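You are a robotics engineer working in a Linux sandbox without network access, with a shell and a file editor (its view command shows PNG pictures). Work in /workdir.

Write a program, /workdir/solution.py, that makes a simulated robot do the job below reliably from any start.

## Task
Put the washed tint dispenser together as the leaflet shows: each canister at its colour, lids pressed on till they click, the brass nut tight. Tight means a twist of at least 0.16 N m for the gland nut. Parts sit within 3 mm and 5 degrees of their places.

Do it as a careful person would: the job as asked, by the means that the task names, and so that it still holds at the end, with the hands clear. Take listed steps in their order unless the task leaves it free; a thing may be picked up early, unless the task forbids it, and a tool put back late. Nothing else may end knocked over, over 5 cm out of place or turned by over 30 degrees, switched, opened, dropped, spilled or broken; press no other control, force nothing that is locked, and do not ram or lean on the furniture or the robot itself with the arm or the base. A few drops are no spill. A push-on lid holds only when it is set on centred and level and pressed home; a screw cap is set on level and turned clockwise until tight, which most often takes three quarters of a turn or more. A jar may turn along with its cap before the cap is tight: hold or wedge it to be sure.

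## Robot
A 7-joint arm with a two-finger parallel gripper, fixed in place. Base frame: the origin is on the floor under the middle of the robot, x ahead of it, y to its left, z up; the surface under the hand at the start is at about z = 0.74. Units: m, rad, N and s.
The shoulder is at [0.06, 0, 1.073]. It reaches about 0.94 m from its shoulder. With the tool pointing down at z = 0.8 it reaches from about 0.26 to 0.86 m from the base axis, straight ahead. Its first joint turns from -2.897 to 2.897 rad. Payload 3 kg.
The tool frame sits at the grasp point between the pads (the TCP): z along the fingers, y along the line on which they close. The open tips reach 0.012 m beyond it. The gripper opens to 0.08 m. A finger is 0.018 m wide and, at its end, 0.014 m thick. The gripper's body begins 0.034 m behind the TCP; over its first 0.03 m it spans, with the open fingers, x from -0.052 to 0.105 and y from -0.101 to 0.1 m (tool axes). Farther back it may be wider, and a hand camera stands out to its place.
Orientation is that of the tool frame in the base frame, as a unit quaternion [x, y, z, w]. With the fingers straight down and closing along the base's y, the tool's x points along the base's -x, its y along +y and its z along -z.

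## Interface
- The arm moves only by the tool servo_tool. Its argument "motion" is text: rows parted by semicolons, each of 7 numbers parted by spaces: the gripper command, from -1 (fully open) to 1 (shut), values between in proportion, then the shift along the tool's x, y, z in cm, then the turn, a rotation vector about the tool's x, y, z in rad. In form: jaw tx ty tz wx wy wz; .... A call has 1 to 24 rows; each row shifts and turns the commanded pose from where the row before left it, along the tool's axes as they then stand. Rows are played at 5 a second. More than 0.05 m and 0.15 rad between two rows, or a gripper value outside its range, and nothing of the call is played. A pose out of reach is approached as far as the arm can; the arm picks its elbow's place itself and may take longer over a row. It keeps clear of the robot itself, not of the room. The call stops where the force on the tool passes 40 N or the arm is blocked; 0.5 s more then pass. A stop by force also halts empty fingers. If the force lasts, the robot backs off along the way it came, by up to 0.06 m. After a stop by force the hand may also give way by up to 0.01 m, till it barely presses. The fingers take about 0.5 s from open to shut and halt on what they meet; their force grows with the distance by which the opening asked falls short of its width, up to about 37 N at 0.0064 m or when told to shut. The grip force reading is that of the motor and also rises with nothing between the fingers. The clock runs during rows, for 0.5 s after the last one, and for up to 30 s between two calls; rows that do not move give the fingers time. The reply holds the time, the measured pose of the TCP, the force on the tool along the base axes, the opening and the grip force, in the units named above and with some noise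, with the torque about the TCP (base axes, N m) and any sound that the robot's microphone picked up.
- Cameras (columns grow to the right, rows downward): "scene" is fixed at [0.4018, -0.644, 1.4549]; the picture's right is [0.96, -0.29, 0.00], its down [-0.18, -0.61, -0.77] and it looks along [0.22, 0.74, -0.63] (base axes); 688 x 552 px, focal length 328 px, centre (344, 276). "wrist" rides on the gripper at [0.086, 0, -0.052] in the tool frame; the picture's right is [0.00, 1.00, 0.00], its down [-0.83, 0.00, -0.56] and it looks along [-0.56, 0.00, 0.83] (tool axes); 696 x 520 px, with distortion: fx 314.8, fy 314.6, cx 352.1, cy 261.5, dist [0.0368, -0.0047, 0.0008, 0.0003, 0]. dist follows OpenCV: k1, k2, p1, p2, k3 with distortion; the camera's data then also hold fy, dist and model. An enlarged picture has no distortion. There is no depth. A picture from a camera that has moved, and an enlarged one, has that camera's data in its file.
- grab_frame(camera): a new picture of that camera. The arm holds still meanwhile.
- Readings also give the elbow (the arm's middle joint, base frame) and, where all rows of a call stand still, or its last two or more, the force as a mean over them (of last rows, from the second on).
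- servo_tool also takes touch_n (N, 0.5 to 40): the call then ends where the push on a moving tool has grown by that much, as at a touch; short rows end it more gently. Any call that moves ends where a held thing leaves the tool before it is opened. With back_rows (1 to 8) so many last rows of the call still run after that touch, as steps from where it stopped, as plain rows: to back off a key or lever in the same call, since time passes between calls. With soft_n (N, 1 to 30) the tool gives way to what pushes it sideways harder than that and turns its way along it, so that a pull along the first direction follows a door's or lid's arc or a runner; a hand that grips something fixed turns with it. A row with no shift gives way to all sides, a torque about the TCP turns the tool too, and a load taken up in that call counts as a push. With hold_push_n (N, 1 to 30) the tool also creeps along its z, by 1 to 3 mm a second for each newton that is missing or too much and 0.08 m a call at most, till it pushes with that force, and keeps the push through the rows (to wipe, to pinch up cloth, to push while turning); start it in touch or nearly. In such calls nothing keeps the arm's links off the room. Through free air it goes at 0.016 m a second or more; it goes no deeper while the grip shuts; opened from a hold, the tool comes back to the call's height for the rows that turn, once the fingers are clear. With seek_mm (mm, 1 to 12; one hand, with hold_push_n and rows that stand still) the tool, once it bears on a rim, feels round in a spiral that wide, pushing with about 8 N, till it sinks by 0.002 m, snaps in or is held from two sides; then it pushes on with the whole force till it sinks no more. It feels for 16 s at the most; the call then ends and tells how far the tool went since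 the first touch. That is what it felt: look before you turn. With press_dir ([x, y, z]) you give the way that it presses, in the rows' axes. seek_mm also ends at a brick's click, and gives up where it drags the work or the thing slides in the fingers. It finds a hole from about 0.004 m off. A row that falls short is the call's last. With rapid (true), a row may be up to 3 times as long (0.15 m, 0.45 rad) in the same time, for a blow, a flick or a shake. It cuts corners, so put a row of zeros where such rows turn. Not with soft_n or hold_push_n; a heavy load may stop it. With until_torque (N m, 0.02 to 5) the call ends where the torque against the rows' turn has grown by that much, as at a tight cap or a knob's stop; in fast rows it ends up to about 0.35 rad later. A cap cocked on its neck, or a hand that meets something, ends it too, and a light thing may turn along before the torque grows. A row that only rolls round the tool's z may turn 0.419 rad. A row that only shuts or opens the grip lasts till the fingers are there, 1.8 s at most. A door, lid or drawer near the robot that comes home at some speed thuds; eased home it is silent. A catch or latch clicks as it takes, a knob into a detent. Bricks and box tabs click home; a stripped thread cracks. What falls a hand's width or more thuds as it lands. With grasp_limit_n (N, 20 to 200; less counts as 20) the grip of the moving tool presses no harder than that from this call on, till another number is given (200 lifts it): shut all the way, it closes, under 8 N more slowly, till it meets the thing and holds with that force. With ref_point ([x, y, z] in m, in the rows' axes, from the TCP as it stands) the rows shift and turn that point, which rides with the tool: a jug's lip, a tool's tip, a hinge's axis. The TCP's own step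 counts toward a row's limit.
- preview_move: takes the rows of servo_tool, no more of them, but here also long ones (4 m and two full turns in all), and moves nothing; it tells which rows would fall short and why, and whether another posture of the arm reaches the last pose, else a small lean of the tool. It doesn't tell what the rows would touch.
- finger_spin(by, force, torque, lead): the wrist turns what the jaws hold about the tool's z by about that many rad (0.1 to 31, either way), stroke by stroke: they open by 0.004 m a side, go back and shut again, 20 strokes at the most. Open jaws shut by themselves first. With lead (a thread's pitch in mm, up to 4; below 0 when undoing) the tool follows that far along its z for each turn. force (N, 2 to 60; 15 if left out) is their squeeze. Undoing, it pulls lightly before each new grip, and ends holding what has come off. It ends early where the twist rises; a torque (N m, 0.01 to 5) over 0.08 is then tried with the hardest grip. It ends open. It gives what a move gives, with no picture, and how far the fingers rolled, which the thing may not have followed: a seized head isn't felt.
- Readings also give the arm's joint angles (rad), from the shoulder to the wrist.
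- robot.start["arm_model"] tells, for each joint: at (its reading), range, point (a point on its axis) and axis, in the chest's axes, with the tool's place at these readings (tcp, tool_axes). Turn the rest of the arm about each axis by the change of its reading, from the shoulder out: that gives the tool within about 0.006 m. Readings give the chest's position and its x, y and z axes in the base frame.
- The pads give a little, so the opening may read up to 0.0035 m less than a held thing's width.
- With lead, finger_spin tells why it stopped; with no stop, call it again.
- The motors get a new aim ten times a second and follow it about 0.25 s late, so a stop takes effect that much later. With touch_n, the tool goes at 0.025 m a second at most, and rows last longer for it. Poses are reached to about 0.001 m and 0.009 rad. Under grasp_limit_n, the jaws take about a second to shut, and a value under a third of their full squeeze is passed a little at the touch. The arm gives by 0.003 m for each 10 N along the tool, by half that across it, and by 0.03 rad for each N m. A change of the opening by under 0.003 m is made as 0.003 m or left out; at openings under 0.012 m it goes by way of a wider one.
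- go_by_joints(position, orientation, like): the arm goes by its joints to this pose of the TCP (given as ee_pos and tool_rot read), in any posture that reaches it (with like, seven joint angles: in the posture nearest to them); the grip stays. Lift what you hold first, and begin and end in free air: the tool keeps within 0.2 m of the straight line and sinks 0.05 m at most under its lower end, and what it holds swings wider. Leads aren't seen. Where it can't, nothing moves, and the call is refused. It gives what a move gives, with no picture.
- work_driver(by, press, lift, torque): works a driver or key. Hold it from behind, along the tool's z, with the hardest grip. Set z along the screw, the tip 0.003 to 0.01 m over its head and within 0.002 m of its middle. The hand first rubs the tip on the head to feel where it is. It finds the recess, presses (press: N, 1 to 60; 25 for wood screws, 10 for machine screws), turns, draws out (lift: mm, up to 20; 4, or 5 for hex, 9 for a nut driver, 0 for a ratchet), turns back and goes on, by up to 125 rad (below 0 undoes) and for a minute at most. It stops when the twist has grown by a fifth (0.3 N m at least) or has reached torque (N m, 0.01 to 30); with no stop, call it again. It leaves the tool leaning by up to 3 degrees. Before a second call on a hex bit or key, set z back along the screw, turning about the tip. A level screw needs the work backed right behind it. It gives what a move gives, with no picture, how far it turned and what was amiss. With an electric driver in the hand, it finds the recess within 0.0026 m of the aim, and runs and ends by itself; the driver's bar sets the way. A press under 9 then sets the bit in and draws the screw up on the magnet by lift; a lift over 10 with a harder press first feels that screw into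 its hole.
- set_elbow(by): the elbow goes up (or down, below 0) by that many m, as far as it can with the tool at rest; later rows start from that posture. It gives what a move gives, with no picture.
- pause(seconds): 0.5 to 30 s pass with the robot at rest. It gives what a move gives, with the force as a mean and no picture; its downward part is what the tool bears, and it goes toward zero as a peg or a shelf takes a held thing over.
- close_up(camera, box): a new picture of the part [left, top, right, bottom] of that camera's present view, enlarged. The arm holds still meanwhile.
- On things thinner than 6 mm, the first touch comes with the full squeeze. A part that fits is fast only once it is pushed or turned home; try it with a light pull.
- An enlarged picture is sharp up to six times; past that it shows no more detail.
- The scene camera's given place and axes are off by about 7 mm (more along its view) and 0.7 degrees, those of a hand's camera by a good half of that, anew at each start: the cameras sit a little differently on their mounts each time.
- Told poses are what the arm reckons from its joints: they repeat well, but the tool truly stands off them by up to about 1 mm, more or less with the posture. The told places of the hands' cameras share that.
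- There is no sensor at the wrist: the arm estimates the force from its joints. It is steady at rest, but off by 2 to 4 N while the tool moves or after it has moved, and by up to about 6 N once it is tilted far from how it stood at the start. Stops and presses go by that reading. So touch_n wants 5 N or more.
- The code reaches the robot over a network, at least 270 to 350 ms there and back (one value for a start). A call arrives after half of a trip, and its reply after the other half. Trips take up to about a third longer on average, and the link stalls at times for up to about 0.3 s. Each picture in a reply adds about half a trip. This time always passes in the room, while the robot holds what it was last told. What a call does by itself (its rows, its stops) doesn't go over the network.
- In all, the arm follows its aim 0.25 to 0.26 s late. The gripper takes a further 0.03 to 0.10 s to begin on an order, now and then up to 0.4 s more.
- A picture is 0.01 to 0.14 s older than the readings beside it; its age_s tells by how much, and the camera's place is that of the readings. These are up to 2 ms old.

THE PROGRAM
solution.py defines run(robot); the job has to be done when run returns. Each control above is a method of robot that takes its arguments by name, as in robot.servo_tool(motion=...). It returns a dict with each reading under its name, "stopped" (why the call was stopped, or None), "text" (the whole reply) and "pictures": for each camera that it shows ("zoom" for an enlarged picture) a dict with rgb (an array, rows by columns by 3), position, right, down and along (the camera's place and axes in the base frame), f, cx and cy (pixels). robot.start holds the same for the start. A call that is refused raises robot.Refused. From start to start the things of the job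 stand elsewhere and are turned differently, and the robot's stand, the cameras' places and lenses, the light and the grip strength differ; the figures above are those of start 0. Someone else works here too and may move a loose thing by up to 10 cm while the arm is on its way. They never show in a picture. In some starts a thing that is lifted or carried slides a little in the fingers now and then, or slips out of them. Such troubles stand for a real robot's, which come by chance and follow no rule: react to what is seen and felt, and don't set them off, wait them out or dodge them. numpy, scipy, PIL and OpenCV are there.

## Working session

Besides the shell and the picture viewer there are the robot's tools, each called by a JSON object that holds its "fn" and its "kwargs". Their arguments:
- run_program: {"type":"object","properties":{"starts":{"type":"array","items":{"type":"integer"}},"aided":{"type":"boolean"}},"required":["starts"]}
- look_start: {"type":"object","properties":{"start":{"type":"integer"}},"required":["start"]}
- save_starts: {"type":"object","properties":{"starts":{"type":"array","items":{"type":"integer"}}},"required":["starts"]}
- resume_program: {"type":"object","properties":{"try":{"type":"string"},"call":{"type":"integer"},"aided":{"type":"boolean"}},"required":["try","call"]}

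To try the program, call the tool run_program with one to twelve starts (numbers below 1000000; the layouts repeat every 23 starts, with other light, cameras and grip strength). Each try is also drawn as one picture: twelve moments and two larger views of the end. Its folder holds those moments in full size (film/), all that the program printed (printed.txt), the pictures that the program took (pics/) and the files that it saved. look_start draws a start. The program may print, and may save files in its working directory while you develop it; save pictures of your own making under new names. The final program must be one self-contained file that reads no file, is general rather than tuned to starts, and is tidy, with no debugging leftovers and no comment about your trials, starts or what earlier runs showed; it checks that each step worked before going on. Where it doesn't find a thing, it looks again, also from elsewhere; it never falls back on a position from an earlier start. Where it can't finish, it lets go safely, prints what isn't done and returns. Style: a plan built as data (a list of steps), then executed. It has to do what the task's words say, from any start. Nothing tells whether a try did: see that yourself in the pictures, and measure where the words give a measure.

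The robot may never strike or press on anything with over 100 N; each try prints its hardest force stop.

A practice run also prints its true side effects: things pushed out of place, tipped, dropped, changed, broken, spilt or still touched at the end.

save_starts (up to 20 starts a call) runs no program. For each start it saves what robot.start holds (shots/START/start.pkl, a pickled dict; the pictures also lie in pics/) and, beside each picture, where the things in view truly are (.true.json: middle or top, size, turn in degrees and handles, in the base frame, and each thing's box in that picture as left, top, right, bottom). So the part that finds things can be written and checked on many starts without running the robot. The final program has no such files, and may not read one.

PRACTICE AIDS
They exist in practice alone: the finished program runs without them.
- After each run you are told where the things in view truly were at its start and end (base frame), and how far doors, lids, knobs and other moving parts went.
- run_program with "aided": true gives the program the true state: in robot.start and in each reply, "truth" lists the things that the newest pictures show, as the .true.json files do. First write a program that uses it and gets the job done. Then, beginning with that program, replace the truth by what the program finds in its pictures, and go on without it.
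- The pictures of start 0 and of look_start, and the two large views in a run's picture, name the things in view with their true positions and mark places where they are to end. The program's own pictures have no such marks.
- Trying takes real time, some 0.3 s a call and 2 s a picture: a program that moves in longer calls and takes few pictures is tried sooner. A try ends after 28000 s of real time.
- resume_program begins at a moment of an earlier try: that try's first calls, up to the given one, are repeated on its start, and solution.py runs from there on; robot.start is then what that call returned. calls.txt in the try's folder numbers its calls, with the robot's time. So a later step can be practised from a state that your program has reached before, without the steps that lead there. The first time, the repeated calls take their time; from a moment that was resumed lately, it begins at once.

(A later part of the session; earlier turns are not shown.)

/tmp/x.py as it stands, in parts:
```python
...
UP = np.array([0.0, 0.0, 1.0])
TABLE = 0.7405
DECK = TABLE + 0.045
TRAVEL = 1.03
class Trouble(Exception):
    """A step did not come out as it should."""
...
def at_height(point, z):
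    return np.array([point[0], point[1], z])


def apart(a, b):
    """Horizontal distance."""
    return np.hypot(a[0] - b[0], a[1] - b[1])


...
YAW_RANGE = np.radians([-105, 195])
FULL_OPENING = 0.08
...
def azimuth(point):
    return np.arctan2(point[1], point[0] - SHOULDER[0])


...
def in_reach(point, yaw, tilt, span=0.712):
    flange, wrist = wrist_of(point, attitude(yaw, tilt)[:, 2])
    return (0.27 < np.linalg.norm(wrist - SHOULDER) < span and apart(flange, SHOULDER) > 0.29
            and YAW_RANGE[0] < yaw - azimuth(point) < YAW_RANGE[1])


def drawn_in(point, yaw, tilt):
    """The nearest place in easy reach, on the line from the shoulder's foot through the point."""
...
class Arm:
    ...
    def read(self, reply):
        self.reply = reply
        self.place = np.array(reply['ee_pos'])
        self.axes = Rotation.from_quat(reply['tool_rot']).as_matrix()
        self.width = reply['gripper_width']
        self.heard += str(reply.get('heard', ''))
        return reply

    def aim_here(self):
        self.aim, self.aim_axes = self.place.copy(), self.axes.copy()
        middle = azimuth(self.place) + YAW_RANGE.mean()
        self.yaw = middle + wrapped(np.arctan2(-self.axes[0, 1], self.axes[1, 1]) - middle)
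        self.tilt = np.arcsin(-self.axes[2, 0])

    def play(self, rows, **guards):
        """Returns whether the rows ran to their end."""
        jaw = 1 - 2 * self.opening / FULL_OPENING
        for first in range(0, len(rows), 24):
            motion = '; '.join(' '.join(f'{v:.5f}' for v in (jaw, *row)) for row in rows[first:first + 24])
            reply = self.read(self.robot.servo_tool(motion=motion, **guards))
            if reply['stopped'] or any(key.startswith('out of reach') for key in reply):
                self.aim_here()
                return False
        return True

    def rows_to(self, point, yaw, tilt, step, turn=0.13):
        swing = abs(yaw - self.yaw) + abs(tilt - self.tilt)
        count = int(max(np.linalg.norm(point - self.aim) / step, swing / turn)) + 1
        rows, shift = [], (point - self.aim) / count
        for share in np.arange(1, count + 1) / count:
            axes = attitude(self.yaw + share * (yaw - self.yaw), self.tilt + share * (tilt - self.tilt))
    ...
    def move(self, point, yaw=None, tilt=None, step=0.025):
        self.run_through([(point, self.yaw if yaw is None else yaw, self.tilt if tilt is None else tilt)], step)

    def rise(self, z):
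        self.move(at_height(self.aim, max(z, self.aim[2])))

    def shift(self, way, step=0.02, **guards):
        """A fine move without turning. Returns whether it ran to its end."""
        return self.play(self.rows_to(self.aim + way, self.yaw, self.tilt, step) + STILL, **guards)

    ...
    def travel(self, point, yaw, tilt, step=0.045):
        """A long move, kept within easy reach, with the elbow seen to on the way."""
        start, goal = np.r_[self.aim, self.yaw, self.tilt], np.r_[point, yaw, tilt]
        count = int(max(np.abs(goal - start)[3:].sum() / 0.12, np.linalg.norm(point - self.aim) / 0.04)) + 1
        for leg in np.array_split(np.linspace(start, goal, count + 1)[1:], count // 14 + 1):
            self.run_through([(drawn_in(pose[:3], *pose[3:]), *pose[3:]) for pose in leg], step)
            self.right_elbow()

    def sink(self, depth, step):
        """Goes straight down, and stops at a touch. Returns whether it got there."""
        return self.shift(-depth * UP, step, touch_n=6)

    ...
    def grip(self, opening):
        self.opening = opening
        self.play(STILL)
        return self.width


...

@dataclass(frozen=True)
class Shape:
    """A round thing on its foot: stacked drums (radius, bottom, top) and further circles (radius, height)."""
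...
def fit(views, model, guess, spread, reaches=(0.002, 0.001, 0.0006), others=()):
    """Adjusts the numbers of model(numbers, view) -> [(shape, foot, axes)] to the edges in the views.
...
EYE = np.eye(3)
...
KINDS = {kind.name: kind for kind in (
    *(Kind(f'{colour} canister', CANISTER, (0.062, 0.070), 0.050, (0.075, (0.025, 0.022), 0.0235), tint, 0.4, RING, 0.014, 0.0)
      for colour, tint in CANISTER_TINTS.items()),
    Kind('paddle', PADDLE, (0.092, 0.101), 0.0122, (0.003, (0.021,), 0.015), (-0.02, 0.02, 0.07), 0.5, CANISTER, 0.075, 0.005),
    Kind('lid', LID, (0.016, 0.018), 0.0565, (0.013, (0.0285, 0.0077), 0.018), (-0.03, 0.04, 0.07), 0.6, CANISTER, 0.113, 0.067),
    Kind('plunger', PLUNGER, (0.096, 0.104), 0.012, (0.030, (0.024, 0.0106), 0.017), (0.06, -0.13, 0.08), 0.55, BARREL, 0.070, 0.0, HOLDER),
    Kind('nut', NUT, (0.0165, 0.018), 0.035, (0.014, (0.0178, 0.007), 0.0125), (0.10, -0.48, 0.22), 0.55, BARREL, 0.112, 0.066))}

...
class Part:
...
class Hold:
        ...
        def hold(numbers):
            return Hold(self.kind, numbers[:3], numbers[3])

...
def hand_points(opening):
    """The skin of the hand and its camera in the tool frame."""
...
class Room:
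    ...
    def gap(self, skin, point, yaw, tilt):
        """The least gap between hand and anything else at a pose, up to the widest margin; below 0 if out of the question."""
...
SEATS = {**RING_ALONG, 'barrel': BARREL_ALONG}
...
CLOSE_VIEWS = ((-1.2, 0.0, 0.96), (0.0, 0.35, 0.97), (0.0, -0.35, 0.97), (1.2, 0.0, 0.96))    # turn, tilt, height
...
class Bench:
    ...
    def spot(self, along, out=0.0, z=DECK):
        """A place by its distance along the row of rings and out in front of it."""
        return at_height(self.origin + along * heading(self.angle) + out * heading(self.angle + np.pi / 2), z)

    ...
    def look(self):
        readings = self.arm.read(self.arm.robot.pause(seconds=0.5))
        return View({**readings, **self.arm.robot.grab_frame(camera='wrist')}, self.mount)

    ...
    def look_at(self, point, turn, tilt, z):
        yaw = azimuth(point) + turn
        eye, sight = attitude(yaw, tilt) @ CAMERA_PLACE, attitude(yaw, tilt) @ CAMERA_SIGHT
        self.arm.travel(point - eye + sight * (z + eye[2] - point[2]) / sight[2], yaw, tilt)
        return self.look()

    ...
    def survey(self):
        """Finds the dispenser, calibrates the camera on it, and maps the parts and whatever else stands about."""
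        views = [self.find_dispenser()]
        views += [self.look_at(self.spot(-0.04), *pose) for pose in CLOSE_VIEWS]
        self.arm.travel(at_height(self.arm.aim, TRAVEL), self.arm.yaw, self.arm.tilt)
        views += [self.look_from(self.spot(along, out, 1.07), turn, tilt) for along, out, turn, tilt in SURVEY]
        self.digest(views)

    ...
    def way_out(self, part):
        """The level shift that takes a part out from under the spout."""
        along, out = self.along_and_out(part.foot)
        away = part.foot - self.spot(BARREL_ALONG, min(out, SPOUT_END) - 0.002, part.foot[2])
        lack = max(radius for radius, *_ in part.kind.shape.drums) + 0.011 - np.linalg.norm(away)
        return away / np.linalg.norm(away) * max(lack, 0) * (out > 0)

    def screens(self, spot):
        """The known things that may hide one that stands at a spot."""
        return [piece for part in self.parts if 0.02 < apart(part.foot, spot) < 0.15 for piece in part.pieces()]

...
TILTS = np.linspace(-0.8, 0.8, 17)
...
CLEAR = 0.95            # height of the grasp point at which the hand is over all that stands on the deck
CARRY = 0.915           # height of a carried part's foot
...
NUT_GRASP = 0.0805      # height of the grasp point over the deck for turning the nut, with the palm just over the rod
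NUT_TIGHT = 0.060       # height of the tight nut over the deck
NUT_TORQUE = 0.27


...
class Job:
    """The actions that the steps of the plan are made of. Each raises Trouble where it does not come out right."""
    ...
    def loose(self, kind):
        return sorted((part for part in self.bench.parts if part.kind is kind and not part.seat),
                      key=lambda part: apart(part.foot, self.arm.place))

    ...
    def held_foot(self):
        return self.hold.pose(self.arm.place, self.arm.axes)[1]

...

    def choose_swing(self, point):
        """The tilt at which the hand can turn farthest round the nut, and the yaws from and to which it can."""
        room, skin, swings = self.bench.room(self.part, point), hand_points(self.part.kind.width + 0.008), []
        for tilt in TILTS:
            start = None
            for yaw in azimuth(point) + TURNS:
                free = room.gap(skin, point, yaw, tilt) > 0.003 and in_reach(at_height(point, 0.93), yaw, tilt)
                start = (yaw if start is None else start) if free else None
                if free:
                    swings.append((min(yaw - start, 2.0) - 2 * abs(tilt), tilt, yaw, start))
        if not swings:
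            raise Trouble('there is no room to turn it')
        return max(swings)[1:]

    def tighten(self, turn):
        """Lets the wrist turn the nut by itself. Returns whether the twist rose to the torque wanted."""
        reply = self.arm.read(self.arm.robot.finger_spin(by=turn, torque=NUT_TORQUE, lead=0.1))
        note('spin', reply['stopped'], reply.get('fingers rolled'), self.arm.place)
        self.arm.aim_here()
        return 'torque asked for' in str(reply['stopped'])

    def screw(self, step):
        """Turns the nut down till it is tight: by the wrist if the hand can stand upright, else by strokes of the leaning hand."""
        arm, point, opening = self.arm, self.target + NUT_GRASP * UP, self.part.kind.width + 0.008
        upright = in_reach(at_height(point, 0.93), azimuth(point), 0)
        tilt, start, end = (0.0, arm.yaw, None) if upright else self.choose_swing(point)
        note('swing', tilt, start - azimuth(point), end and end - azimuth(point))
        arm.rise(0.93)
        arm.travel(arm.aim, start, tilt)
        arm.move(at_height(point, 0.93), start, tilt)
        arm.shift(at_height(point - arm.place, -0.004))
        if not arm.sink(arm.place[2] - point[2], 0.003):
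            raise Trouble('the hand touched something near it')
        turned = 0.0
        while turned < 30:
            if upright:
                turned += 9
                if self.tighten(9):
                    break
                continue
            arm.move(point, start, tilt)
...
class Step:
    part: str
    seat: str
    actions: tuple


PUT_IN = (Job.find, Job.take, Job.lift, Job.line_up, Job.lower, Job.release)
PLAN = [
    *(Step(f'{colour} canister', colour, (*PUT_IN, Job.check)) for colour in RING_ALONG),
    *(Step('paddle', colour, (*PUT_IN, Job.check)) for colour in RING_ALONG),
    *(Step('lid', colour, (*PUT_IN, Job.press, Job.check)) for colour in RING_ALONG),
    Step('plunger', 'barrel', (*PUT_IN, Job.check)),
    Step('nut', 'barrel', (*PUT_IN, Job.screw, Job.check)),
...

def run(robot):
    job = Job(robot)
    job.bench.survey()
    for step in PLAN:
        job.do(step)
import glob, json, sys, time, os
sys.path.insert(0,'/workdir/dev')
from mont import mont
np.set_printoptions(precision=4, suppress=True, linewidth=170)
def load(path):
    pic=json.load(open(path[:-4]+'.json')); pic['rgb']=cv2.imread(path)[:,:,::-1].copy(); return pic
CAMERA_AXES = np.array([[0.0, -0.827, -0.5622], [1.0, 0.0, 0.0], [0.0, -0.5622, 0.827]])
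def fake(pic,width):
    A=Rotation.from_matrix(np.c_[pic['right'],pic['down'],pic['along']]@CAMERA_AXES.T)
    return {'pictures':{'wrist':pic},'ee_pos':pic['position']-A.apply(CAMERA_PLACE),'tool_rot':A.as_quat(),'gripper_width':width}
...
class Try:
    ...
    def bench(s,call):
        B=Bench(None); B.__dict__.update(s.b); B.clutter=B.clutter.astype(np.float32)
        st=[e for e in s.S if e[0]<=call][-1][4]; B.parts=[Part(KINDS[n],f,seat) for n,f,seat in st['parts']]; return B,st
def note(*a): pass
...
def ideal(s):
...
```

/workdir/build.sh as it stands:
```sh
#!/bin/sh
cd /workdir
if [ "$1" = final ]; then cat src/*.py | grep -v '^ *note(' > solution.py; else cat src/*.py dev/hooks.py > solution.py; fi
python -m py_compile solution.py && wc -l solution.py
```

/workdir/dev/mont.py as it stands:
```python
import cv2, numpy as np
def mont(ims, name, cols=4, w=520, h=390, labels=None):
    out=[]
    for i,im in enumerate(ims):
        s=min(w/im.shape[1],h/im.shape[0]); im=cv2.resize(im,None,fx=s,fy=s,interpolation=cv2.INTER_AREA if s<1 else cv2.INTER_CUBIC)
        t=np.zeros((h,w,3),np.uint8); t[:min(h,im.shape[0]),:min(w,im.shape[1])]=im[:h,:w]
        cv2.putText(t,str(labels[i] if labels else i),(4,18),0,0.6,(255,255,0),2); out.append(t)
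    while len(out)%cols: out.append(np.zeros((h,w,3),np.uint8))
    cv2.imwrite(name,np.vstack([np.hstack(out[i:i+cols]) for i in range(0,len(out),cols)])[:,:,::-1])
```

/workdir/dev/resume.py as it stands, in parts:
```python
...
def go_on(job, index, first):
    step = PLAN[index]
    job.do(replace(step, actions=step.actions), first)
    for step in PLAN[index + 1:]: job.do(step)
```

```bash
cd /workdir && cat runs/029_start8/log.txt | cut -c1-220; cat runs/029_start8/printed.txt
```

```text
16 0 [-0.4 -0.1 -0.4] [-0.1 1.1 -0.3] [-0.9, 5.5, 0.8] [340.0 320.0 330.0 320.0] [330.0 320.0 350.0 330.0] -0.01
26 1 [0.7 -0.5 -0.4] [-0.2 0.5 -0.3] [1.1, 3.9, 0.3] [70.0 40.0 50.0 20.0] [100.0 100.0 100.0 110.0] -0.06
36 2 [0.5 -0.9 -0.3] [0.3 0.2 -0.1] [1.3, 1.4, 2.1] [110.0 110.0 100.0 90.0] [150.0 170.0 170.0 170.0] -0.06
46 3 [0.7 -0.9 -0.7] [0.6 -0.0 -0.7] [0.3, 1.2, 0.7] [150.0 160.0 140.0 140.0] [170.0 160.0 180.0 170.0] -0.02
50 4 [0.3 -1.0 -0.4] [0.4 -0.2 -0.6] [-1.0, 1.9, 3.0] [180.0] [230.0] -0.05
54 5 [0.2 -0.7 -0.5] [0.5 -0.0 -0.5] [2.8, 0.8, 0.8] [180.0] [220.0] -0.04
58 6 [-0.2 -0.8 -0.4] [0.0 -0.0 -0.3] [-1.8, 1.0, 1.2] [160.0] [190.0] -0.03
62 7 [-0.4 -0.9 0.0] [-0.2 -0.0 -0.1] [-0.1, 0.4, 3.2] [180.0] [210.0] -0.03
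66 8 [-0.4 -0.7 -0.9] [-0.2 0.2 -0.8] [-1.1, 0.2, 3.1] [320.0] [360.0] -0.04
70 9 [0.1 -0.8 -0.1] [0.1 -0.1 0.0] [-0.4, 0.6, 3.6] [210.0] [190.0] 0.02
74 10 [0.1 -1.0 -0.4] [0.1 0.1 -0.5] [-1.7, 1.3, 3.5] [140.0] [160.0] -0.02
78 11 [-0.2 -0.8 -0.1] [0.0 0.1 -0.2] [1.3, 3.0, 1.0] [140.0] [170.0] -0.03
82 12 [-0.1 -0.9 -0.4] [-0.1 -0.2 -0.3] [-1.6, 2.7, 0.9] [110.0] [130.0] -0.02
86 13 [0.1 -0.8 -0.4] [0.3 -0.3 -0.4] [2.9, -0.3, 1.6] [320.0] [170.0] 0.15
90 14 [-0.1 -0.7 -0.6] [0.0 0.1 -0.7] [2.5, -0.5, 0.6] [230.0] [260.0] -0.03
94 15 [0.1 -0.8 -0.7] [0.0 -0.1 -0.6] [3.3, 0.3, 3.8] [290.0] [280.0] 0.01
98 16 [-0.2 -1.0 0.0] [-0.1 -0.1 0.0] [3.9, 3.6, 1.2] [450.0] [360.0] 0.09
102 17 [-0.0 -0.9 0.2] [0.1 -0.1 -0.2] [4.8, 3.9, 0.3] [200.0] [180.0] 0.02
106 18 [-0.2 -0.7 0.1] [-0.1 -0.0 0.1] [2.1, 4.5, 1.4] [170.0] [180.0] -0.01
110 19 [-0.0 -0.7 0.3] [-0.2 0.1 0.2] [0.5, 1.3, 0.5] [210.0] [240.0] -0.03
114 20 [0.2 -0.8 0.6] [0.3 -0.1 0.6] [3.3, 5.4, 1.2] [240.0] [220.0] 0.02
118 21 [-0.5 -0.8 0.2] [-0.2 0.3 0.1] [0.6, 0.2, 2.0] [200.0] [190.0] 0.01
122 22 [-0.1 -1.1 0.2] [0.0 -0.2 0.3] [3.6, 4.3, 0.1] [330.0] [240.0] 0.09
126 23 [-0.1 -0.9 0.0] [-0.2 0.1 0.0] [4.0, 4.6, 3.1] [110.0] [50.0] 0.06
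130 24 [-0.5 -0.9 -0.1] [-0.4 0.5 0.0] [0.7, 0.0, 0.1] [290.0] [290.0] 0.00
134 25 [-0.1 -1.3 0.4] [0.2 -0.1 0.1] [4.8, 2.3, 2.3] [200.0] [180.0] 0.02
138 26 [0.5 -1.0 0.3] [0.4 -0.3 0.1] [4.5, 2.8, -0.1] [340.0] [320.0] 0.02
142 27 [-0.1 -0.9 0.7] [-0.1 0.1 0.6] [5.9, 1.9, 0.8] [260.0] [210.0] 0.05
146 28 [-0.0 -1.0 -0.4] [0.2 0.1 -0.4] [4.6, 2.5, 1.2] [300.0] [270.0] 0.03
150 29 [0.1 -1.0 -0.1] [0.2 -0.1 -0.1] [4.0, 2.9, 0.7] [200.0] [250.0] -0.05
154 30 [-0.2 -1.1 0.5] [-0.2 -0.2 0.5] [3.5, 3.1, 1.0] [300.0] [300.0] 0.00
158 31 [-0.5 -1.0 -0.6] [-0.2 0.1 -0.7] [-1.8, 4.1, 1.0] [320.0] [210.0] 0.11
162 32 [-0.2 -0.8 -0.2] [0.2 0.0 -0.2] [4.7, 4.6, 2.1] [170.0] [80.0] 0.09
166 33 [-0.0 -0.9 -0.8] [-0.2 0.0 -0.8] [5.6, 2.7, 1.8] [310.0] [310.0] 0.00
176 34 [-0.2 -0.8 -0.8] [0.1 -0.3 -0.5] [6.6, 4.6, 1.9] [170.0 170.0 180.0 160.0] [180.0 200.0 180.0 180.0] -0.01
186 35 [0.0 -0.7 -0.4] [0.1 0.2 -0.2] [4.7, 3.1, 1.6] [500.0 460.0 470.0 430.0] [180.0 180.0 160.0 170.0] 0.29
196 36 [-0.1 -1.0 0.0] [-0.3 0.3 0.1] [2.5, 3.6, 3.2] [270.0 270.0 260.0 260.0] [190.0 180.0 190.0 200.0] 0.08
206 37 [0.0 -1.2 -0.4] [0.2 -0.2 0.1] [0.5, 2.6, 3.2] [320.0 310.0 300.0 260.0] [170.0 160.0 150.0 150.0] 0.14
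216 38 [0.0 -0.9 -0.3] [-0.3 0.1 0.6] [-0.1, 4.9, 1.6] [280.0 270.0 240.0 240.0] [200.0 180.0 180.0 180.0] 0.07
226 39 [0.3 -0.8 -0.8] [-0.4 0.3 -0.2] [-0.9, 4.5, 1.7] [340.0 350.0 300.0 320.0] [250.0 230.0 240.0 250.0] 0.09
236 40 [0.1 -1.0 0.1] [0.3 -0.3 0.5] [0.5, 5.1, 2.7] [380.0 390.0 370.0 390.0] [240.0 250.0 230.0 230.0] 0.15
```

```bash
cd /workdir && python - <<'EOF'
import pickle,numpy as np
d=pickle.load(open('runs/028_start8/log.pkl','rb'))['replies']
# guarded strokes: torque before, after, rows run
out=[]
for i,(n,kw,r) in enumerate(d):
    if 'until_torque' in kw:
        s=r['stopped']; out.append((i,d[i-1][2]['ft_torque'][2],r['ft_torque'][2],s and int(s.split('row ')[1][0]),r['gripper_force'],r['gripper_width']))
print(len(out))
for o in out[:60]: print(o,end=' ')
print()
late=out[40:]
print('stopped share',np.mean([o[3] is not None for o in late]),np.bincount([o[3] or 0 for o in late]))
print([ (r['stopped'], {k:v for k,v in r.items() if 'roll' in k}) for n,kw,r in d if n=='finger_spin' and r['stopped']][:5])
EOF
grep -A12 '===== nut' runs/028_start2/log.txt | tail -4; tail -5 runs/028_start2/log.txt
```

```text
1144
(536, 0.26, 0.29, None, 30.2, 0.0351) (541, 0.18, 0.18, None, 29.9, 0.0351) (546, 0.19, 0.19, None, 30.0, 0.0349) (551, 0.12, 0.07, None, 29.8, 0.0351) (556, 0.19, 0.13, None, 29.6, 0.0351) (561, 0.15, 0.14, None, 30.3, 0.0351) (566, 0.22, 0.37, None, 30.4, 0.0349) (571, 0.15, 0.14, None, 29.9, 0.0349) (576, 0.14, 0.33, 6, 29.1, 0.0344) (583, 0.13, 0.1, None, 29.7, 0.0353) (588, 0.2, 0.24, None, 30.1, 0.0353) (593, 0.15, 0.28, None, 29.9, 0.0353) (598, 0.17, 0.1, None, 30.3, 0.0353) (603, 0.19, 0.21, None, 29.9, 0.0353) (608, 0.28, 0.23, None, 29.9, 0.0353) (613, 0.17, 0.24, None, 30.2, 0.0353) (618, 0.24, 0.31, None, 29.9, 0.0353) (623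, 0.28, 0.24, None, 29.6, 0.0353) (628, 0.23, 0.26, None, 29.6, 0.0353) (633, 0.26, 0.31, None, 30.1, 0.0351) (638, 0.3, 0.18, None, 30.1, 0.0351) (643, 0.13, 0.19, None, 29.7, 0.0351) (648, 0.16, 0.1, None, 30.1, 0.0351) (653, 0.28, 0.31, None, 29.8, 0.0349) (658, 0.24, 0.28, None, 29.8, 0.0351) (663, 0.34, 0.28, None, 29.9, 0.0349) (668, 0.32, 0.19, None, 30.8, 0.0349) (673, 0.17, 0.27, None, 29.8, 0.0344) (678, 0.2, 0.33, None, 29.8, 0.0344) (683, 0.05, 0.22, None, 30.2, 0.0344) (688, 0.16, 0.29, None, 30.4, 0.0344) (693, 0.17, 0.27, None, 29.5, 0.0344) (698, 0.15, 0.33, None, 30.1, 0.0344) (703, 0.18, 0.37, None, 30.4, 0.0344) (708, 0.36, 0.28, None, 30.0, 0.0344) (715, 0.3, 0.47, None, 29.9, 0.0342) (722, 0.24, 0.07, 2, 30.0, 0.0342) (729, 0.04, 0.13, 3, 29.7, 0.0344) (736, 0.33, 0.26, 4, 29.1, 0.0344) (743, 0.27, 0.24, 4, 28.3, 0.0342) (750, 0.25, 0.04, 3, 28.3, 0.0342) (757, 0.14, 0.19, 3, 29.7, 0.0342) (764, 0.3, 0.13, 4, 28.2, 0.0342) (771, 0.25, 0.05, 3, 28.2, 0.0342) (778, 0.2, 0.06, 4, 28.4, 0.0342) (785, 0.11, 0.03, 3, 28.2, 0.0342) (792, 0.35, 0.28, 4, 29.9, 0.0344) (799, 0.34, 0.19, 4, 30.2, 0.0342) (806, 0.2, 0.04, 3, 28.2, 0.0342) (813, 0.25, 0.23, 4, 28.5, 0.0342) (820, 0.18, 0.17, 3, 30.2, 0.0342) (827, 0.28, 0.11, 4, 28.0, 0.0342) (834, 0.21, -0.02, 3, 28.0, 0.0342) (841, 0.15, 0.09, 3, 29.9, 0.0342) (848, 0.24, 0.29, 4, 28.6, 0.0344) (855, 0.24, 0.18, 4, 30.1, 0.0342) (862, 0.32, 0.23, 4, 28.5, 0.0342) (869, 0.24, 0.09, 3, 30.1, 0.0344) (876, 0.17, 0.1, 3, 28.4, 0.0342) (883, 0.14, 0.19, 3, 29.7, 0.0344) 
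stopped share 1.0 [  0   0   0 665 439]
[]
566 target 0.568 [-0.1 0.5 -0.0]
569 miss 3 [-0.2 -0.1 -114.7]
571 lower False 0.0003 [0.3 0.1 -66.3] [0.6, 0.7, 0.0]
572 swing 0.0000 0.917 None
572 swing 0.0000 0.917 None
578 spin None 9.006 [690.6 391.0 864.6]
579 spin None 9.006 [690.9 390.7 862.7]
580 spin the twist at the wrist rose to the torque asked for 0.593 [690.9 390.9 864.8]
584 check 0.791 [-0.2 0.4 -0.2]
```

```bash
cd /workdir && python - <<'EOF'
import re
p='src/f_job.py'; s=open(p).read()
a=s.index('    def choose_swing'); b=s.index('@dataclass(frozen=True)\nclass Step')
s=s[:a]+'''    def choose_swing(self, point):
        """The tilt at which the hand can turn farthest round the nut, and the yaws from and to which it can."""
        room, skin, swings = self.bench.room(self.part, point), hand_points(self.part.kind.width + 0.008), []
        for tilt in TILTS:
            end = None
            for yaw in azimuth(point) + np.arange(*YAW_RANGE, 0.05):
                free = room.gap(skin, point, yaw, tilt) > 0.005 and in_reach(at_height(point, 0.93), yaw, tilt)
                end = (yaw if end is None else end) if free else None
                if free and yaw - end > 0.3:
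                    swings.append((min(yaw - end, 2.0) - 2 * abs(tilt), tilt, yaw, max(end, yaw - 2.0)))
        if not swings:
            raise Trouble('there is no room to turn it')
        return max(swings)[1:]

    def screw(self, step):
        """Turns the nut down stroke by stroke, till the twist has stopped several strokes in a row."""
        arm, point, width = self.arm, self.target + NUT_GRASP * UP, self.part.kind.width
        tilt, start, end = self.choose_swing(point)
        note('swing', tilt, start - azimuth(point), end - azimuth(point))
        arm.rise(0.93)
        arm.opening = width + 0.008
        arm.travel(at_height(point, 0.93), start, tilt)
        arm.move(at_height(point, 0.93), start, tilt)
        arm.shift(at_height(point - arm.place, -0.004))
        if not arm.sink(arm.place[2] - point[2], 0.003):
            raise Trouble('the hand touched something near it')
        turned, stops = 0.0, 0
        while stops < 4:
            if turned > MOST_TURN:
                raise Trouble('it does not get tight')
            arm.move(point, start, tilt)
            arm.shift(point - arm.place)
            if abs(arm.grip(0) - width) > 0.003:
                raise Trouble('the fingers did not close on it')
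            arm.play(arm.rows_to(arm.aim, end, tilt, 1, 0.1), until_torque=NUT_TORQUE)
            stops = stops + 1 if 'torque' in str(arm.reply['stopped']) else 0
            turned += max(start - arm.yaw, 0.1)
            note('stroke', turned, stops, arm.width, arm.reply['gripper_force'], arm.place - point, arm.reply['force'], arm.reply['ft_torque'])
            arm.grip(width + 0.008)
        self.part.foot = self.target + NUT_TIGHT * UP

    def sits(self, part, view):
        """Whether a view shows a part at its place."""
        foot, share = fit([view], lambda foot, _: [(part.kind.shape, foot, EYE)], part.foot, (0.002, 0.002, 0.004),
                          others=[*self.bench.screens(part.foot), (part.kind.guide, at_height(part.foot, DECK), EYE)])
        note('sits', share, foot - part.foot)
        return share > 0.4 and apart(foot, part.foot) < 0.003 and abs(foot[2] - part.foot[2]) < 0.003

    def shows(self, part):
        """Whether a part shows at its place from one side or another."""
        return any(self.sits(part, self.bench.look_at(part.foot, turn, tilt, 0.97)) for turn, tilt, _ in CLOSE_VIEWS)

    def check(self, step):
        """Rises from the part, and sees that it sits at its place."""
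        arm, part = self.arm, self.part
        arm.rise(max(0.93, part.foot[2] + part.kind.height + 0.03))
        arm.grip(FULL_OPENING)
        sits = self.sits(part, self.bench.look())
        self.withdraw()
        if not (sits or self.shows(part)):
            raise Trouble('it does not sit at its place')

    def withdraw(self):
        self.arm.rise(CLEAR)
        self.arm.move(drawn_in(at_height(self.arm.aim, TRAVEL), self.arm.yaw, self.arm.tilt), step=0.045)

    def recover(self, step):
        """Gets clear after a trouble, and sees where the part is. Returns the action to go on from."""
        arm, kind = self.arm, KINDS[step.part]
        if self.hold and abs(arm.grip(0) - kind.width) < 0.003:
            arm.rise(max(CLEAR, CARRY + self.grip.height))
            return step.actions.index(Job.line_up)
        if arm.opening < kind.width and arm.width > 0.003:
            arm.grip(kind.width + 0.008)
        self.hold = None
        self.withdraw()
        arm.grip(FULL_OPENING)
        self.bench.parts = [part for part in self.bench.parts if (part.kind, part.seat) != (kind, step.seat)]
        if self.target is not None:
            self.part = Part(kind, self.target + kind.rest * UP, step.seat)
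            if self.shows(self.part):
                self.bench.parts.append(self.part)
                return step.actions.index(Job.release) + 1
        return 0

    def do(self, step, first=0):
        self.target, self.shunned, self.arm.heard = None, [], ''
        for attempt in range(ATTEMPTS):
            try:
                for action in step.actions[self.recover(step) if attempt else first:]:
                    action(self, step)
                return
            except Trouble as trouble:
                print(f'{step}: {trouble}')
                note('TROUBLE', trouble, self.arm.place)
        raise Trouble('it failed again and again')

    def let_go(self):
        """Sets down what the hand still holds, where it was taken from, and gets clear."""
        arm = self.arm
        if self.hold:
            arm.rise(max(CLEAR, CARRY + self.grip.height))
            arm.travel(at_height(self.part.foot + self.bench.way_out(self.part), arm.aim[2]), self.grip.yaw, self.hold.tilt, 0.02)
            arm.sink(self.held_foot()[2] - TABLE, 0.004)
            arm.grip(self.hold.kind.width + 0.008)
        self.withdraw()


'''+s[b:]
s=s.replace('''NUT_TORQUE = 0.27
''','''NUT_TORQUE = 0.25       # well over the twist asked for, since the arm only estimates it
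MOST_TURN = 28.0
ATTEMPTS = 6
''')
s=s.replace('''    actions: tuple


PUT_IN''','''    actions: tuple

    def __str__(self):
        return f'{self.part} ({self.seat} seat)'


PUT_IN''')
s=s[:s.index('def run(robot)')]+'''def run(robot):
    job, left = Job(robot), list(PLAN)
    try:
        job.bench.survey()
        while left:
            job.do(left[0])
            left.pop(0)
    except Trouble as trouble:
        print(f'Stopped: {trouble}. Not done: {", ".join(map(str, left))}.')
        try:
            job.let_go()
        except Trouble as further:
            print(f'The hand is not clear: {further}.')
'''
open(p,'w').write(s)
p='src/a_base.py'; s=open(p).read()
s=s.replace('''            reply = self.read(self.robot.servo_tool(motion=motion, **guards))
            if reply['stopped'] or any(key.startswith('out of reach') for key in reply):
                self.aim_here()
                return False
''','''            try:
                reply = self.read(self.robot.servo_tool(motion=motion, **guards))
            except self.robot.Refused as refusal:
                self.aim_here()
                raise Trouble(f'a move was refused: {refusal}') from refusal
            if reply['stopped'] or any(key.startswith('out of reach') for key in reply):
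                self.aim_here()
                if 'left the tool' in str(reply['stopped']):
                    raise Trouble('it slipped out of the fingers')
                return False
''')
open(p,'w').write(s)
p='src/d_parts.py'; s=open(p).read()
s=s.replace("BARREL, 0.112, 0.066))}","BARREL, 0.112, 0.0668))}")
open(p,'w').write(s)
EOF
sed -i 's/^def go_on.*/def go_on(job, index, first):/; s/    job.do(replace(step, actions=step.actions), first)/    target = job.target\n    class Keep(Job):\n        target = property(lambda s: s._t, lambda s, v: setattr(s, "_t", target if v is None else v))\n    job.__class__ = Keep; job.do(step, first); target = job.target; job.__class__ = Job; job.target = target/' dev/resume.py
grep -h -o "stopped[^']*left the tool[^']*" -r runs/026*/calls.txt runs/024*/*.txt 2>/dev/null | head -2
cat > dev/t11.py <<'EOF'
for s in range(23):
    J,B=ideal(s)
    for step in PLAN:
        p=J.loose(KINDS[step.part])[0]; seat=B.spot(SEATS[step.seat]); p.foot=seat+p.kind.rest*UP; p.seat='x'; J.part=p
    pt=seat+NUT_GRASP*UP; t=time.time()
    tl,a,b=J.choose_swing(pt); print(s,'t%.1f %.2f..%.2f %.1fs'%(tl,a-azimuth(pt),b-azimuth(pt),time.time()-t),end=' | ')
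EOF
cat src/*.py dev/off.py > /tmp/x.py; sed '/^if __name__/,$d' dev/t5.py >> /tmp/x.py; cat dev/t11.py >> /tmp/x.py; python /tmp/x.py; ./build.sh
```

```text
0 t0.0 2.92..0.92 0.3s | 1 t0.0 3.12..1.12 0.5s | 2 t0.0 2.97..0.97 0.4s | 3 t0.1 -0.18..-1.28 0.3s | 4 t0.0 2.87..0.87 0.4s | 5 t0.2 -0.13..-1.03 0.3s | 6 t0.0 3.12..1.12 0.5s | 7 t0.0 3.12..1.12 0.5s | 8 t0.3 -0.18..-0.83 0.2s | 9 t0.1 -0.18..-1.28 0.3s | 10 t0.0 2.87..0.87 0.4s | 11 t0.0 3.02..1.02 0.3s | 12 t0.0 3.07..1.07 0.3s | 13 t0.0 1.17..-0.83 0.3s | 14 t0.0 3.17..1.17 0.4s | 15 t0.0 3.17..1.17 0.3s | 16 t0.0 2.67..0.67 0.3s | 17 t0.0 1.17..-0.83 0.3s | 18 t0.0 3.12..1.12 0.4s | 19 t0.0 3.12..1.12 0.4s | 20 t0.0 3.17..1.17 0.3s | 21 t0.0 2.97..0.97 0.3s | 22 t0.0 1.17..-0.83 0.3s | 1147 solution.py
```

```bash
cd /workdir && python - <<'EOF'
p='src/f_job.py'; s=open(p).read()
a=s.index('    def choose_swing'); b=s.index('    def screw')
s=s[:a]+'''    def choose_swing(self, point):
        """The tilt at which the hand can turn farthest round the nut, and the yaws from and to which it does."""
        room, skin, swings = self.bench.room(self.part, point), hand_points(self.part.kind.width + 0.008), []
        for tilt in TILTS:
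            low = None
            for yaw in azimuth(point) + np.arange(*YAW_RANGE, 0.05):
                free = room.gap(skin, point, yaw, tilt) > 0.005 and in_reach(at_height(point, 0.93), yaw, tilt)
                low = (yaw if low is None else low) if free else None
                if free and yaw - low > 0.3:
                    swings.append((yaw - low - 4 * abs(tilt), tilt, (yaw + low) / 2, min((yaw - low) / 2, 0.95)))
        if not swings:
            raise Trouble('there is no room to turn it')
        _, tilt, middle, half = max(swings)
        return tilt, middle + half, middle - half

'''+s[b:]
open(p,'w').write(s)
EOF
cat src/*.py dev/off.py > /tmp/x.py; sed '/^if __name__/,$d' dev/t5.py >> /tmp/x.py; cat dev/t11.py >> /tmp/x.py; python /tmp/x.py; ./build.sh
```

```text
0 t0.0 2.74..0.84 0.3s | 1 t0.0 2.89..0.99 0.4s | 2 t0.0 2.77..0.87 0.4s | 3 t0.1 -0.18..-1.28 0.2s | 4 t0.0 2.69..0.79 0.4s | 5 t0.2 -0.13..-1.03 0.2s | 6 t0.0 2.89..0.99 0.4s | 7 t0.0 2.89..0.99 0.4s | 8 t0.3 -0.18..-0.83 0.2s | 9 t0.1 -0.18..-1.28 0.2s | 10 t0.0 2.69..0.79 0.4s | 11 t0.0 2.82..0.92 0.3s | 12 t0.0 2.87..0.97 0.3s | 13 t0.0 0.99..-0.91 0.3s | 14 t0.0 2.97..1.07 0.4s | 15 t0.0 2.97..1.07 0.4s | 16 t0.0 2.47..0.57 0.4s | 17 t0.0 0.99..-0.91 0.3s | 18 t0.0 2.89..0.99 0.4s | 19 t0.0 2.89..0.99 0.4s | 20 t0.0 2.97..1.07 0.4s | 21 t0.0 2.77..0.87 0.4s | 22 t0.0 0.99..-0.91 0.3s | 1148 solution.py
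```

{"fn": "run_program", "kwargs": {"starts": [3,5,7,9,13,15]}}

```text
start 3: the program ran to its end; ended at 1789 s after 1048 calls; force stops 0; side effects: none; picture: runs/030_start3/film.png
truly, at the start (base frame, m): red tint canister middle [0.414, 0.617, 0.777], turned -34.0 degrees; stirring paddle middle [0.884, 0.361, 0.794], turned 88.0 degrees; yellow tint canister middle [0.521, 0.652, 0.777], turned -44.0 degrees; stirring paddle middle [0.649, 0.211, 0.794], turned -116.0 degrees; blue tint canister middle [0.478, 0.51, 0.777], turned -20.0 degrees; stirring paddle middle [0.54, 0.321, 0.794], turned -82.0 degrees; pump plunger middle [0.69, 0.307, 0.801], turned -32.0 degrees; canister lid middle [0.292, 0.433, 0.746], turned -133.0 degrees; canister lid middle [0.401, 0.309, 0.746], turned -124.0 degrees; canister lid middle [0.508, 0.406, 0.746], turned 107.0 degrees; gland nut middle [0.624, 0.437, 0.747], turned 123.0 degrees; plunger holder middle [0.69, 0.307, 0.755], turned -32.0 degrees
truly, at the end (base frame, m): red tint canister middle [0.603, 0.55, 0.822], turned -48.0 degrees; yellow tint canister middle [0.657, 0.497, 0.822], turned -36.0 degrees; stirring paddle middle [0.603, 0.55, 0.844], turned -71.0 degrees; canister lid middle [0.657, 0.497, 0.858], turned -103.0 degrees; canister lid middle [0.603, 0.55, 0.858], turned 125.0 degrees; long post middle [0.4, 0.76, 0.811], turned -45.0 degrees; long post middle [0.357, 0.718, 0.811], turned -45.0 degrees; header sign middle [0.445, 0.891, 0.78], turned -45.0 degrees; short post middle [0.315, 0.675, 0.783], turned -45.0 degrees; post cap middle [0.344, 0.829, 0.749], turned 135.0 degrees; post cap middle [0.378, 0.863, 0.749], turned 135.0 degrees; post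 holder middle [0.336, 0.696, 0.75], turned -45.0 degrees; sign holder middle [0.445, 0.891, 0.748], turned -45.0 degrees; short post middle [0.272, 0.633, 0.783], turned -45.0 degrees; short shelf middle [0.256, 0.741, 0.745], turned 45.0 degrees; long shelf middle [0.216, 0.824, 0.745], turned 45.0 degrees
truly, parts that move: light switch rocker turns from -7 (shut) to 7 (open) degrees: 7 at the start, 7 to 7 on the way, 7 at the end
nut (barrel seat): it does not get tight
nut (barrel seat): it was not found
nut (barrel seat): it was not found
nut (barrel seat): it was not found
nut (barrel seat): it was not found
nut (barrel seat): it was not found
Stopped: it failed again and again. Not done: nut (barrel seat).

start 5: the program ran to its end; ended at 1249 s after 687 calls; force stops 0; side effects: none; picture: runs/030_start5/film.png
truly, at the start (base frame, m): red tint canister middle [0.691, 0.116, 0.777], turned -102.0 degrees; stirring paddle middle [0.646, -0.332, 0.794], turned -149.0 degrees; yellow tint canister middle [0.836, 0.021, 0.777], turned -21.0 degrees; stirring paddle middle [0.72, -0.283, 0.794], turned 138.0 degrees; blue tint canister middle [0.707, -0.032, 0.777], turned -79.0 degrees; stirring paddle middle [0.581, -0.189, 0.794], turned 176.0 degrees; pump plunger middle [0.845, -0.386, 0.801], turned -80.0 degrees; canister lid middle [0.512, 0.021, 0.746], turned -70.0 degrees; canister lid middle [0.517, -0.109, 0.746], turned 41.0 degrees; canister lid middle [0.671, -0.159, 0.746], turned -27.0 degrees; gland nut middle [0.558, -0.261, 0.747], turned 105.0 degrees
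truly, at the end (base frame, m): red tint canister middle [0.815, -0.088, 0.822], turned -119.0 degrees; stirring paddle middle [0.815, -0.238, 0.844], turned -134.0 degrees; yellow tint canister middle [0.815, -0.162, 0.822], turned -6.0 degrees; stirring paddle middle [0.814, -0.089, 0.844], turned 154.0 degrees; blue tint canister middle [0.815, -0.238, 0.822], turned -56.0 degrees; stirring paddle middle [0.815, -0.162, 0.844], turned -174.0 degrees; pump plunger middle [0.815, -0.312, 0.841], turned -105.0 degrees; canister lid middle [0.815, -0.238, 0.858], turned -53.0 degrees; canister lid middle [0.815, -0.162, 0.858], turned 73.0 degrees; canister lid middle [0.815, -0.088, 0.858], turned 4.0 degrees; gland nut middle [0.815, -0.312, 0.852], turned -135.0 degrees; plunger holder middle [0.845, -0.386, 0.755], turned -80.0 degrees; leaflet middle [0.995, -0.186, 0.873], turned -92.0 degrees
lid (yellow seat): it is no longer where it was

start 7: the program ran to its end; ended at 1003 s after 660 calls; force stops 0; side effects: none; picture: runs/030_start7/film.png
truly, at the start (base frame, m): red tint canister middle [0.672, 0.184, 0.777], turned 97.0 degrees; stirring paddle middle [0.62, -0.362, 0.794], turned -162.0 degrees; yellow tint canister middle [0.808, 0.143, 0.777], turned 163.0 degrees; stirring paddle middle [0.511, -0.245, 0.794], turned -81.0 degrees; blue tint canister middle [0.737, 0.064, 0.777], turned 92.0 degrees; stirring paddle middle [0.493, -0.401, 0.794], turned 165.0 degrees; pump plunger middle [0.622, -0.279, 0.801], turned -109.0 degrees; canister lid middle [0.595, 0.085, 0.746], turned 100.0 degrees; canister lid middle [0.491, 0.06, 0.746], turned -1.0 degrees; canister lid middle [0.582, -0.015, 0.746], turned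 -145.0 degrees; gland nut middle [0.585, -0.195, 0.747], turned -156.0 degrees; plunger holder middle [0.622, -0.279, 0.755], turned -109.0 degrees
truly, at the end (base frame, m): red tint canister middle [0.715, -0.038, 0.822], turned 70.0 degrees; stirring paddle middle [0.714, -0.039, 0.844], turned -102.0 degrees; yellow tint canister middle [0.716, -0.113, 0.822], turned -172.0 degrees; stirring paddle middle [0.715, -0.114, 0.844], turned -60.0 degrees; blue tint canister middle [0.714, -0.188, 0.822], turned 100.0 degrees; pump plunger middle [0.622, -0.279, 0.801], turned -109.0 degrees; canister lid middle [0.595, 0.085, 0.746], turned 100.0 degrees; canister lid middle [0.491, 0.06, 0.746], turned -1.0 degrees; canister lid middle [0.582, -0.015, 0.746], turned -145.0 degrees; gland nut middle [0.585, -0.195, 0.747], turned -156.0 degrees; short post middle [0.54, 0.255, 0.783], turned -90.0 degrees; short post middle [0.6, 0.255, 0.783], turned -90.0 degrees; long post middle [0.66, 0.255, 0.811], turned -90.0 degrees; post holder middle [0.63, 0.255, 0.75], turned -90.0 degrees; long post middle [0.72, 0.255, 0.811], turned -90.0 degrees; short shelf middle [0.605, 0.343, 0.745], turned 0.0 degrees
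truly, parts that move: light switch rocker turns from -7 (shut) to 7 (open) degrees: 7 at the start, 7 to 7 on the way, 7 at the end
lid (red seat): it was not found
lid (red seat): it was not found
lid (red seat): it was not found
lid (red seat): it was not found
lid (red seat): it was not found
lid (red seat): it was not found
Stopped: it failed again and again. Not done: lid (red seat), lid (yellow seat), lid (blue seat), plunger (barrel seat), nut (barrel seat).

start 9: the program ran to its end; ended at 1181 s after 708 calls; force stops 0; side effects: none; picture: runs/030_start9/film.png
truly, at the start (base frame, m): red tint canister middle [0.554, 0.708, 0.777], turned -116.0 degrees; stirring paddle middle [0.825, 0.222, 0.794], turned -78.0 degrees; yellow tint canister middle [0.475, 0.655, 0.777], turned 141.0 degrees; stirring paddle middle [0.601, 0.245, 0.794], turned 147.0 degrees; blue tint canister middle [0.493, 0.552, 0.777], turned -50.0 degrees; stirring paddle middle [0.604, 0.433, 0.794], turned -133.0 degrees; pump plunger middle [0.777, 0.321, 0.801], turned -67.0 degrees; canister lid middle [0.337, 0.437, 0.746], turned -21.0 degrees; canister lid middle [0.443, 0.413, 0.746], turned 108.0 degrees; canister lid middle [0.556, 0.351, 0.746], turned 8.0 degrees; gland nut middle [0.663, 0.298, 0.747], turned -178.0 degrees
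truly, at the end (base frame, m): red tint canister middle [0.604, 0.549, 0.822], turned 137.0 degrees; stirring paddle middle [0.709, 0.443, 0.844], turned -60.0 degrees; yellow tint canister middle [0.657, 0.497, 0.822], turned 143.0 degrees; stirring paddle middle [0.657, 0.497, 0.844], turned 163.0 degrees; blue tint canister middle [0.71, 0.443, 0.822], turned -7.0 degrees; stirring paddle middle [0.603, 0.549, 0.844], turned -117.0 degrees; pump plunger middle [0.761, 0.391, 0.841], turned -65.0 degrees; canister lid middle [0.71, 0.443, 0.858], turned -14.0 degrees; canister lid middle [0.657, 0.497, 0.858], turned 123.0 degrees; canister lid middle [0.604, 0.549, 0.858], turned 37.0 degrees; gland nut middle [0.762, 0.391, 0.852], turned -145.0 degrees; leaflet middle [0.863, 0.512, 0.873], turned -49.0 degrees; plunger holder middle [0.777, 0.321, 0.755], turned -67.0 degrees
truly, parts that move: light switch rocker turns from -7 (shut) to 7 (open) degrees: 7 at the start, 7 to 7 on the way, 7 at the end
yellow canister (yellow seat): it slipped out of the fingers
yellow canister (yellow seat): it is no longer where it was
paddle (red seat): it slipped out of the fingers

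start 13: the program ran to its end; ended at 1133 s after 622 calls; force stops 0; side effects: none; picture: runs/030_start13/film.png
truly, at the start (base frame, m): red tint canister middle [0.823, -0.027, 0.777], turned -109.0 degrees; stirring paddle middle [0.323, 0.006, 0.794], turned 31.0 degrees; yellow tint canister middle [0.806, -0.188, 0.777], turned -71.0 degrees; stirring paddle middle [0.429, 0.305, 0.794], turned -60.0 degrees; blue tint canister middle [0.762, 0.075, 0.777], turned -161.0 degrees; stirring paddle middle [0.415, 0.047, 0.794], turned 120.0 degrees; pump plunger middle [0.438, 0.16, 0.801], turned -159.0 degrees; canister lid middle [0.72, 0.251, 0.746], turned -14.0 degrees; canister lid middle [0.74, 0.162, 0.746], turned -4.0 degrees; canister lid middle [0.643, 0.13, 0.746], turned 101.0 degrees; gland nut middle [0.476, 0.086, 0.747], turned -180.0 degrees; plunger holder middle [0.438, 0.16, 0.755], turned -159.0 degrees; leaflet middle [0.514, -0.217, 0.873], turned 172.0 degrees
truly, at the end (base frame, m): red tint canister middle [0.663, -0.015, 0.822], turned -109.0 degrees; stirring paddle middle [0.663, -0.015, 0.844], turned 27.0 degrees; yellow tint canister middle [0.588, -0.015, 0.822], turned -95.0 degrees; stirring paddle middle [0.513, -0.015, 0.844], turned -100.0 degrees; blue tint canister middle [0.513, -0.015, 0.822], turned -146.0 degrees; stirring paddle middle [0.587, -0.014, 0.844], turned 164.0 degrees; pump plunger middle [0.437, -0.015, 0.841], turned 176.0 degrees; canister lid middle [0.513, -0.015, 0.858], turned -36.0 degrees; canister lid middle [0.588, -0.015, 0.858], turned -19.0 degrees; canister lid middle [0.663, -0.015, 0.858], turned 87.0 degrees; gland nut middle [0.438, -0.015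, 0.852], turned -61.0 degrees; leaflet middle [0.514, -0.217, 0.873], turned 172.0 degrees; plunger holder middle [0.438, 0.16, 0.755], turned -159.0 degrees
truly, parts that move: light switch rocker turns from -7 (shut) to 7 (open) degrees: 7 at the start, 7 to 7 on the way, 7 at the end

start 15: the program ran to its end; ended at 1093 s after 620 calls; force stops 0; side effects: none; picture: runs/030_start15/film.png
truly, at the start (base frame, m): red tint canister middle [0.704, 0.112, 0.777], turned 28.0 degrees; stirring paddle middle [0.622, -0.179, 0.794], turned -68.0 degrees; yellow tint canister middle [0.706, 0.032, 0.777], turned 8.0 degrees; stirring paddle middle [0.654, -0.322, 0.794], turned -90.0 degrees; blue tint canister middle [0.602, 0.013, 0.777], turned -81.0 degrees; stirring paddle middle [0.4, -0.232, 0.794], turned 16.0 degrees; pump plunger middle [0.696, -0.43, 0.801], turned -66.0 degrees; canister lid middle [0.543, 0.099, 0.746], turned -129.0 degrees; canister lid middle [0.559, -0.068, 0.746], turned 12.0 degrees; canister lid middle [0.508, -0.157, 0.746], turned 49.0 degrees; gland nut middle [0.538, -0.298, 0.747], turned 34.0 degrees; short post middle [0.54, 0.205, 0.783], turned -90.0 degrees; short post middle [0.6, 0.205, 0.783], turned -90.0 degrees; long post middle [0.66, 0.205, 0.811], turned -90.0 degrees; post holder middle [0.63, 0.205, 0.75], turned -90.0 degrees; long post middle [0.72, 0.205, 0.811], turned -90.0 degrees
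truly, at the end (base frame, m): red tint canister middle [0.716, -0.088, 0.822], turned -5.0 degrees; stirring paddle middle [0.715, -0.163, 0.844], turned -62.0 degrees; yellow tint canister middle [0.715, -0.163, 0.822], turned 14.0 degrees; stirring paddle middle [0.715, -0.088, 0.844], turned -121.0 degrees; blue tint canister middle [0.714, -0.238, 0.822], turned -143.0 degrees; stirring paddle middle [0.714, -0.238, 0.844], turned 40.0 degrees; pump plunger middle [0.715, -0.312, 0.841], turned -56.0 degrees; canister lid middle [0.714, -0.238, 0.858], turned -122.0 degrees; canister lid middle [0.715, -0.163, 0.858], turned 35.0 degrees; canister lid middle [0.716, -0.088, 0.858], turned 83.0 degrees; gland nut middle [0.715, -0.312, 0.852], turned 79.0 degrees; leaflet middle [0.894, -0.187, 0.873], turned -87.0 degrees; plunger holder middle [0.696, -0.43, 0.755], turned -66.0 degrees
```

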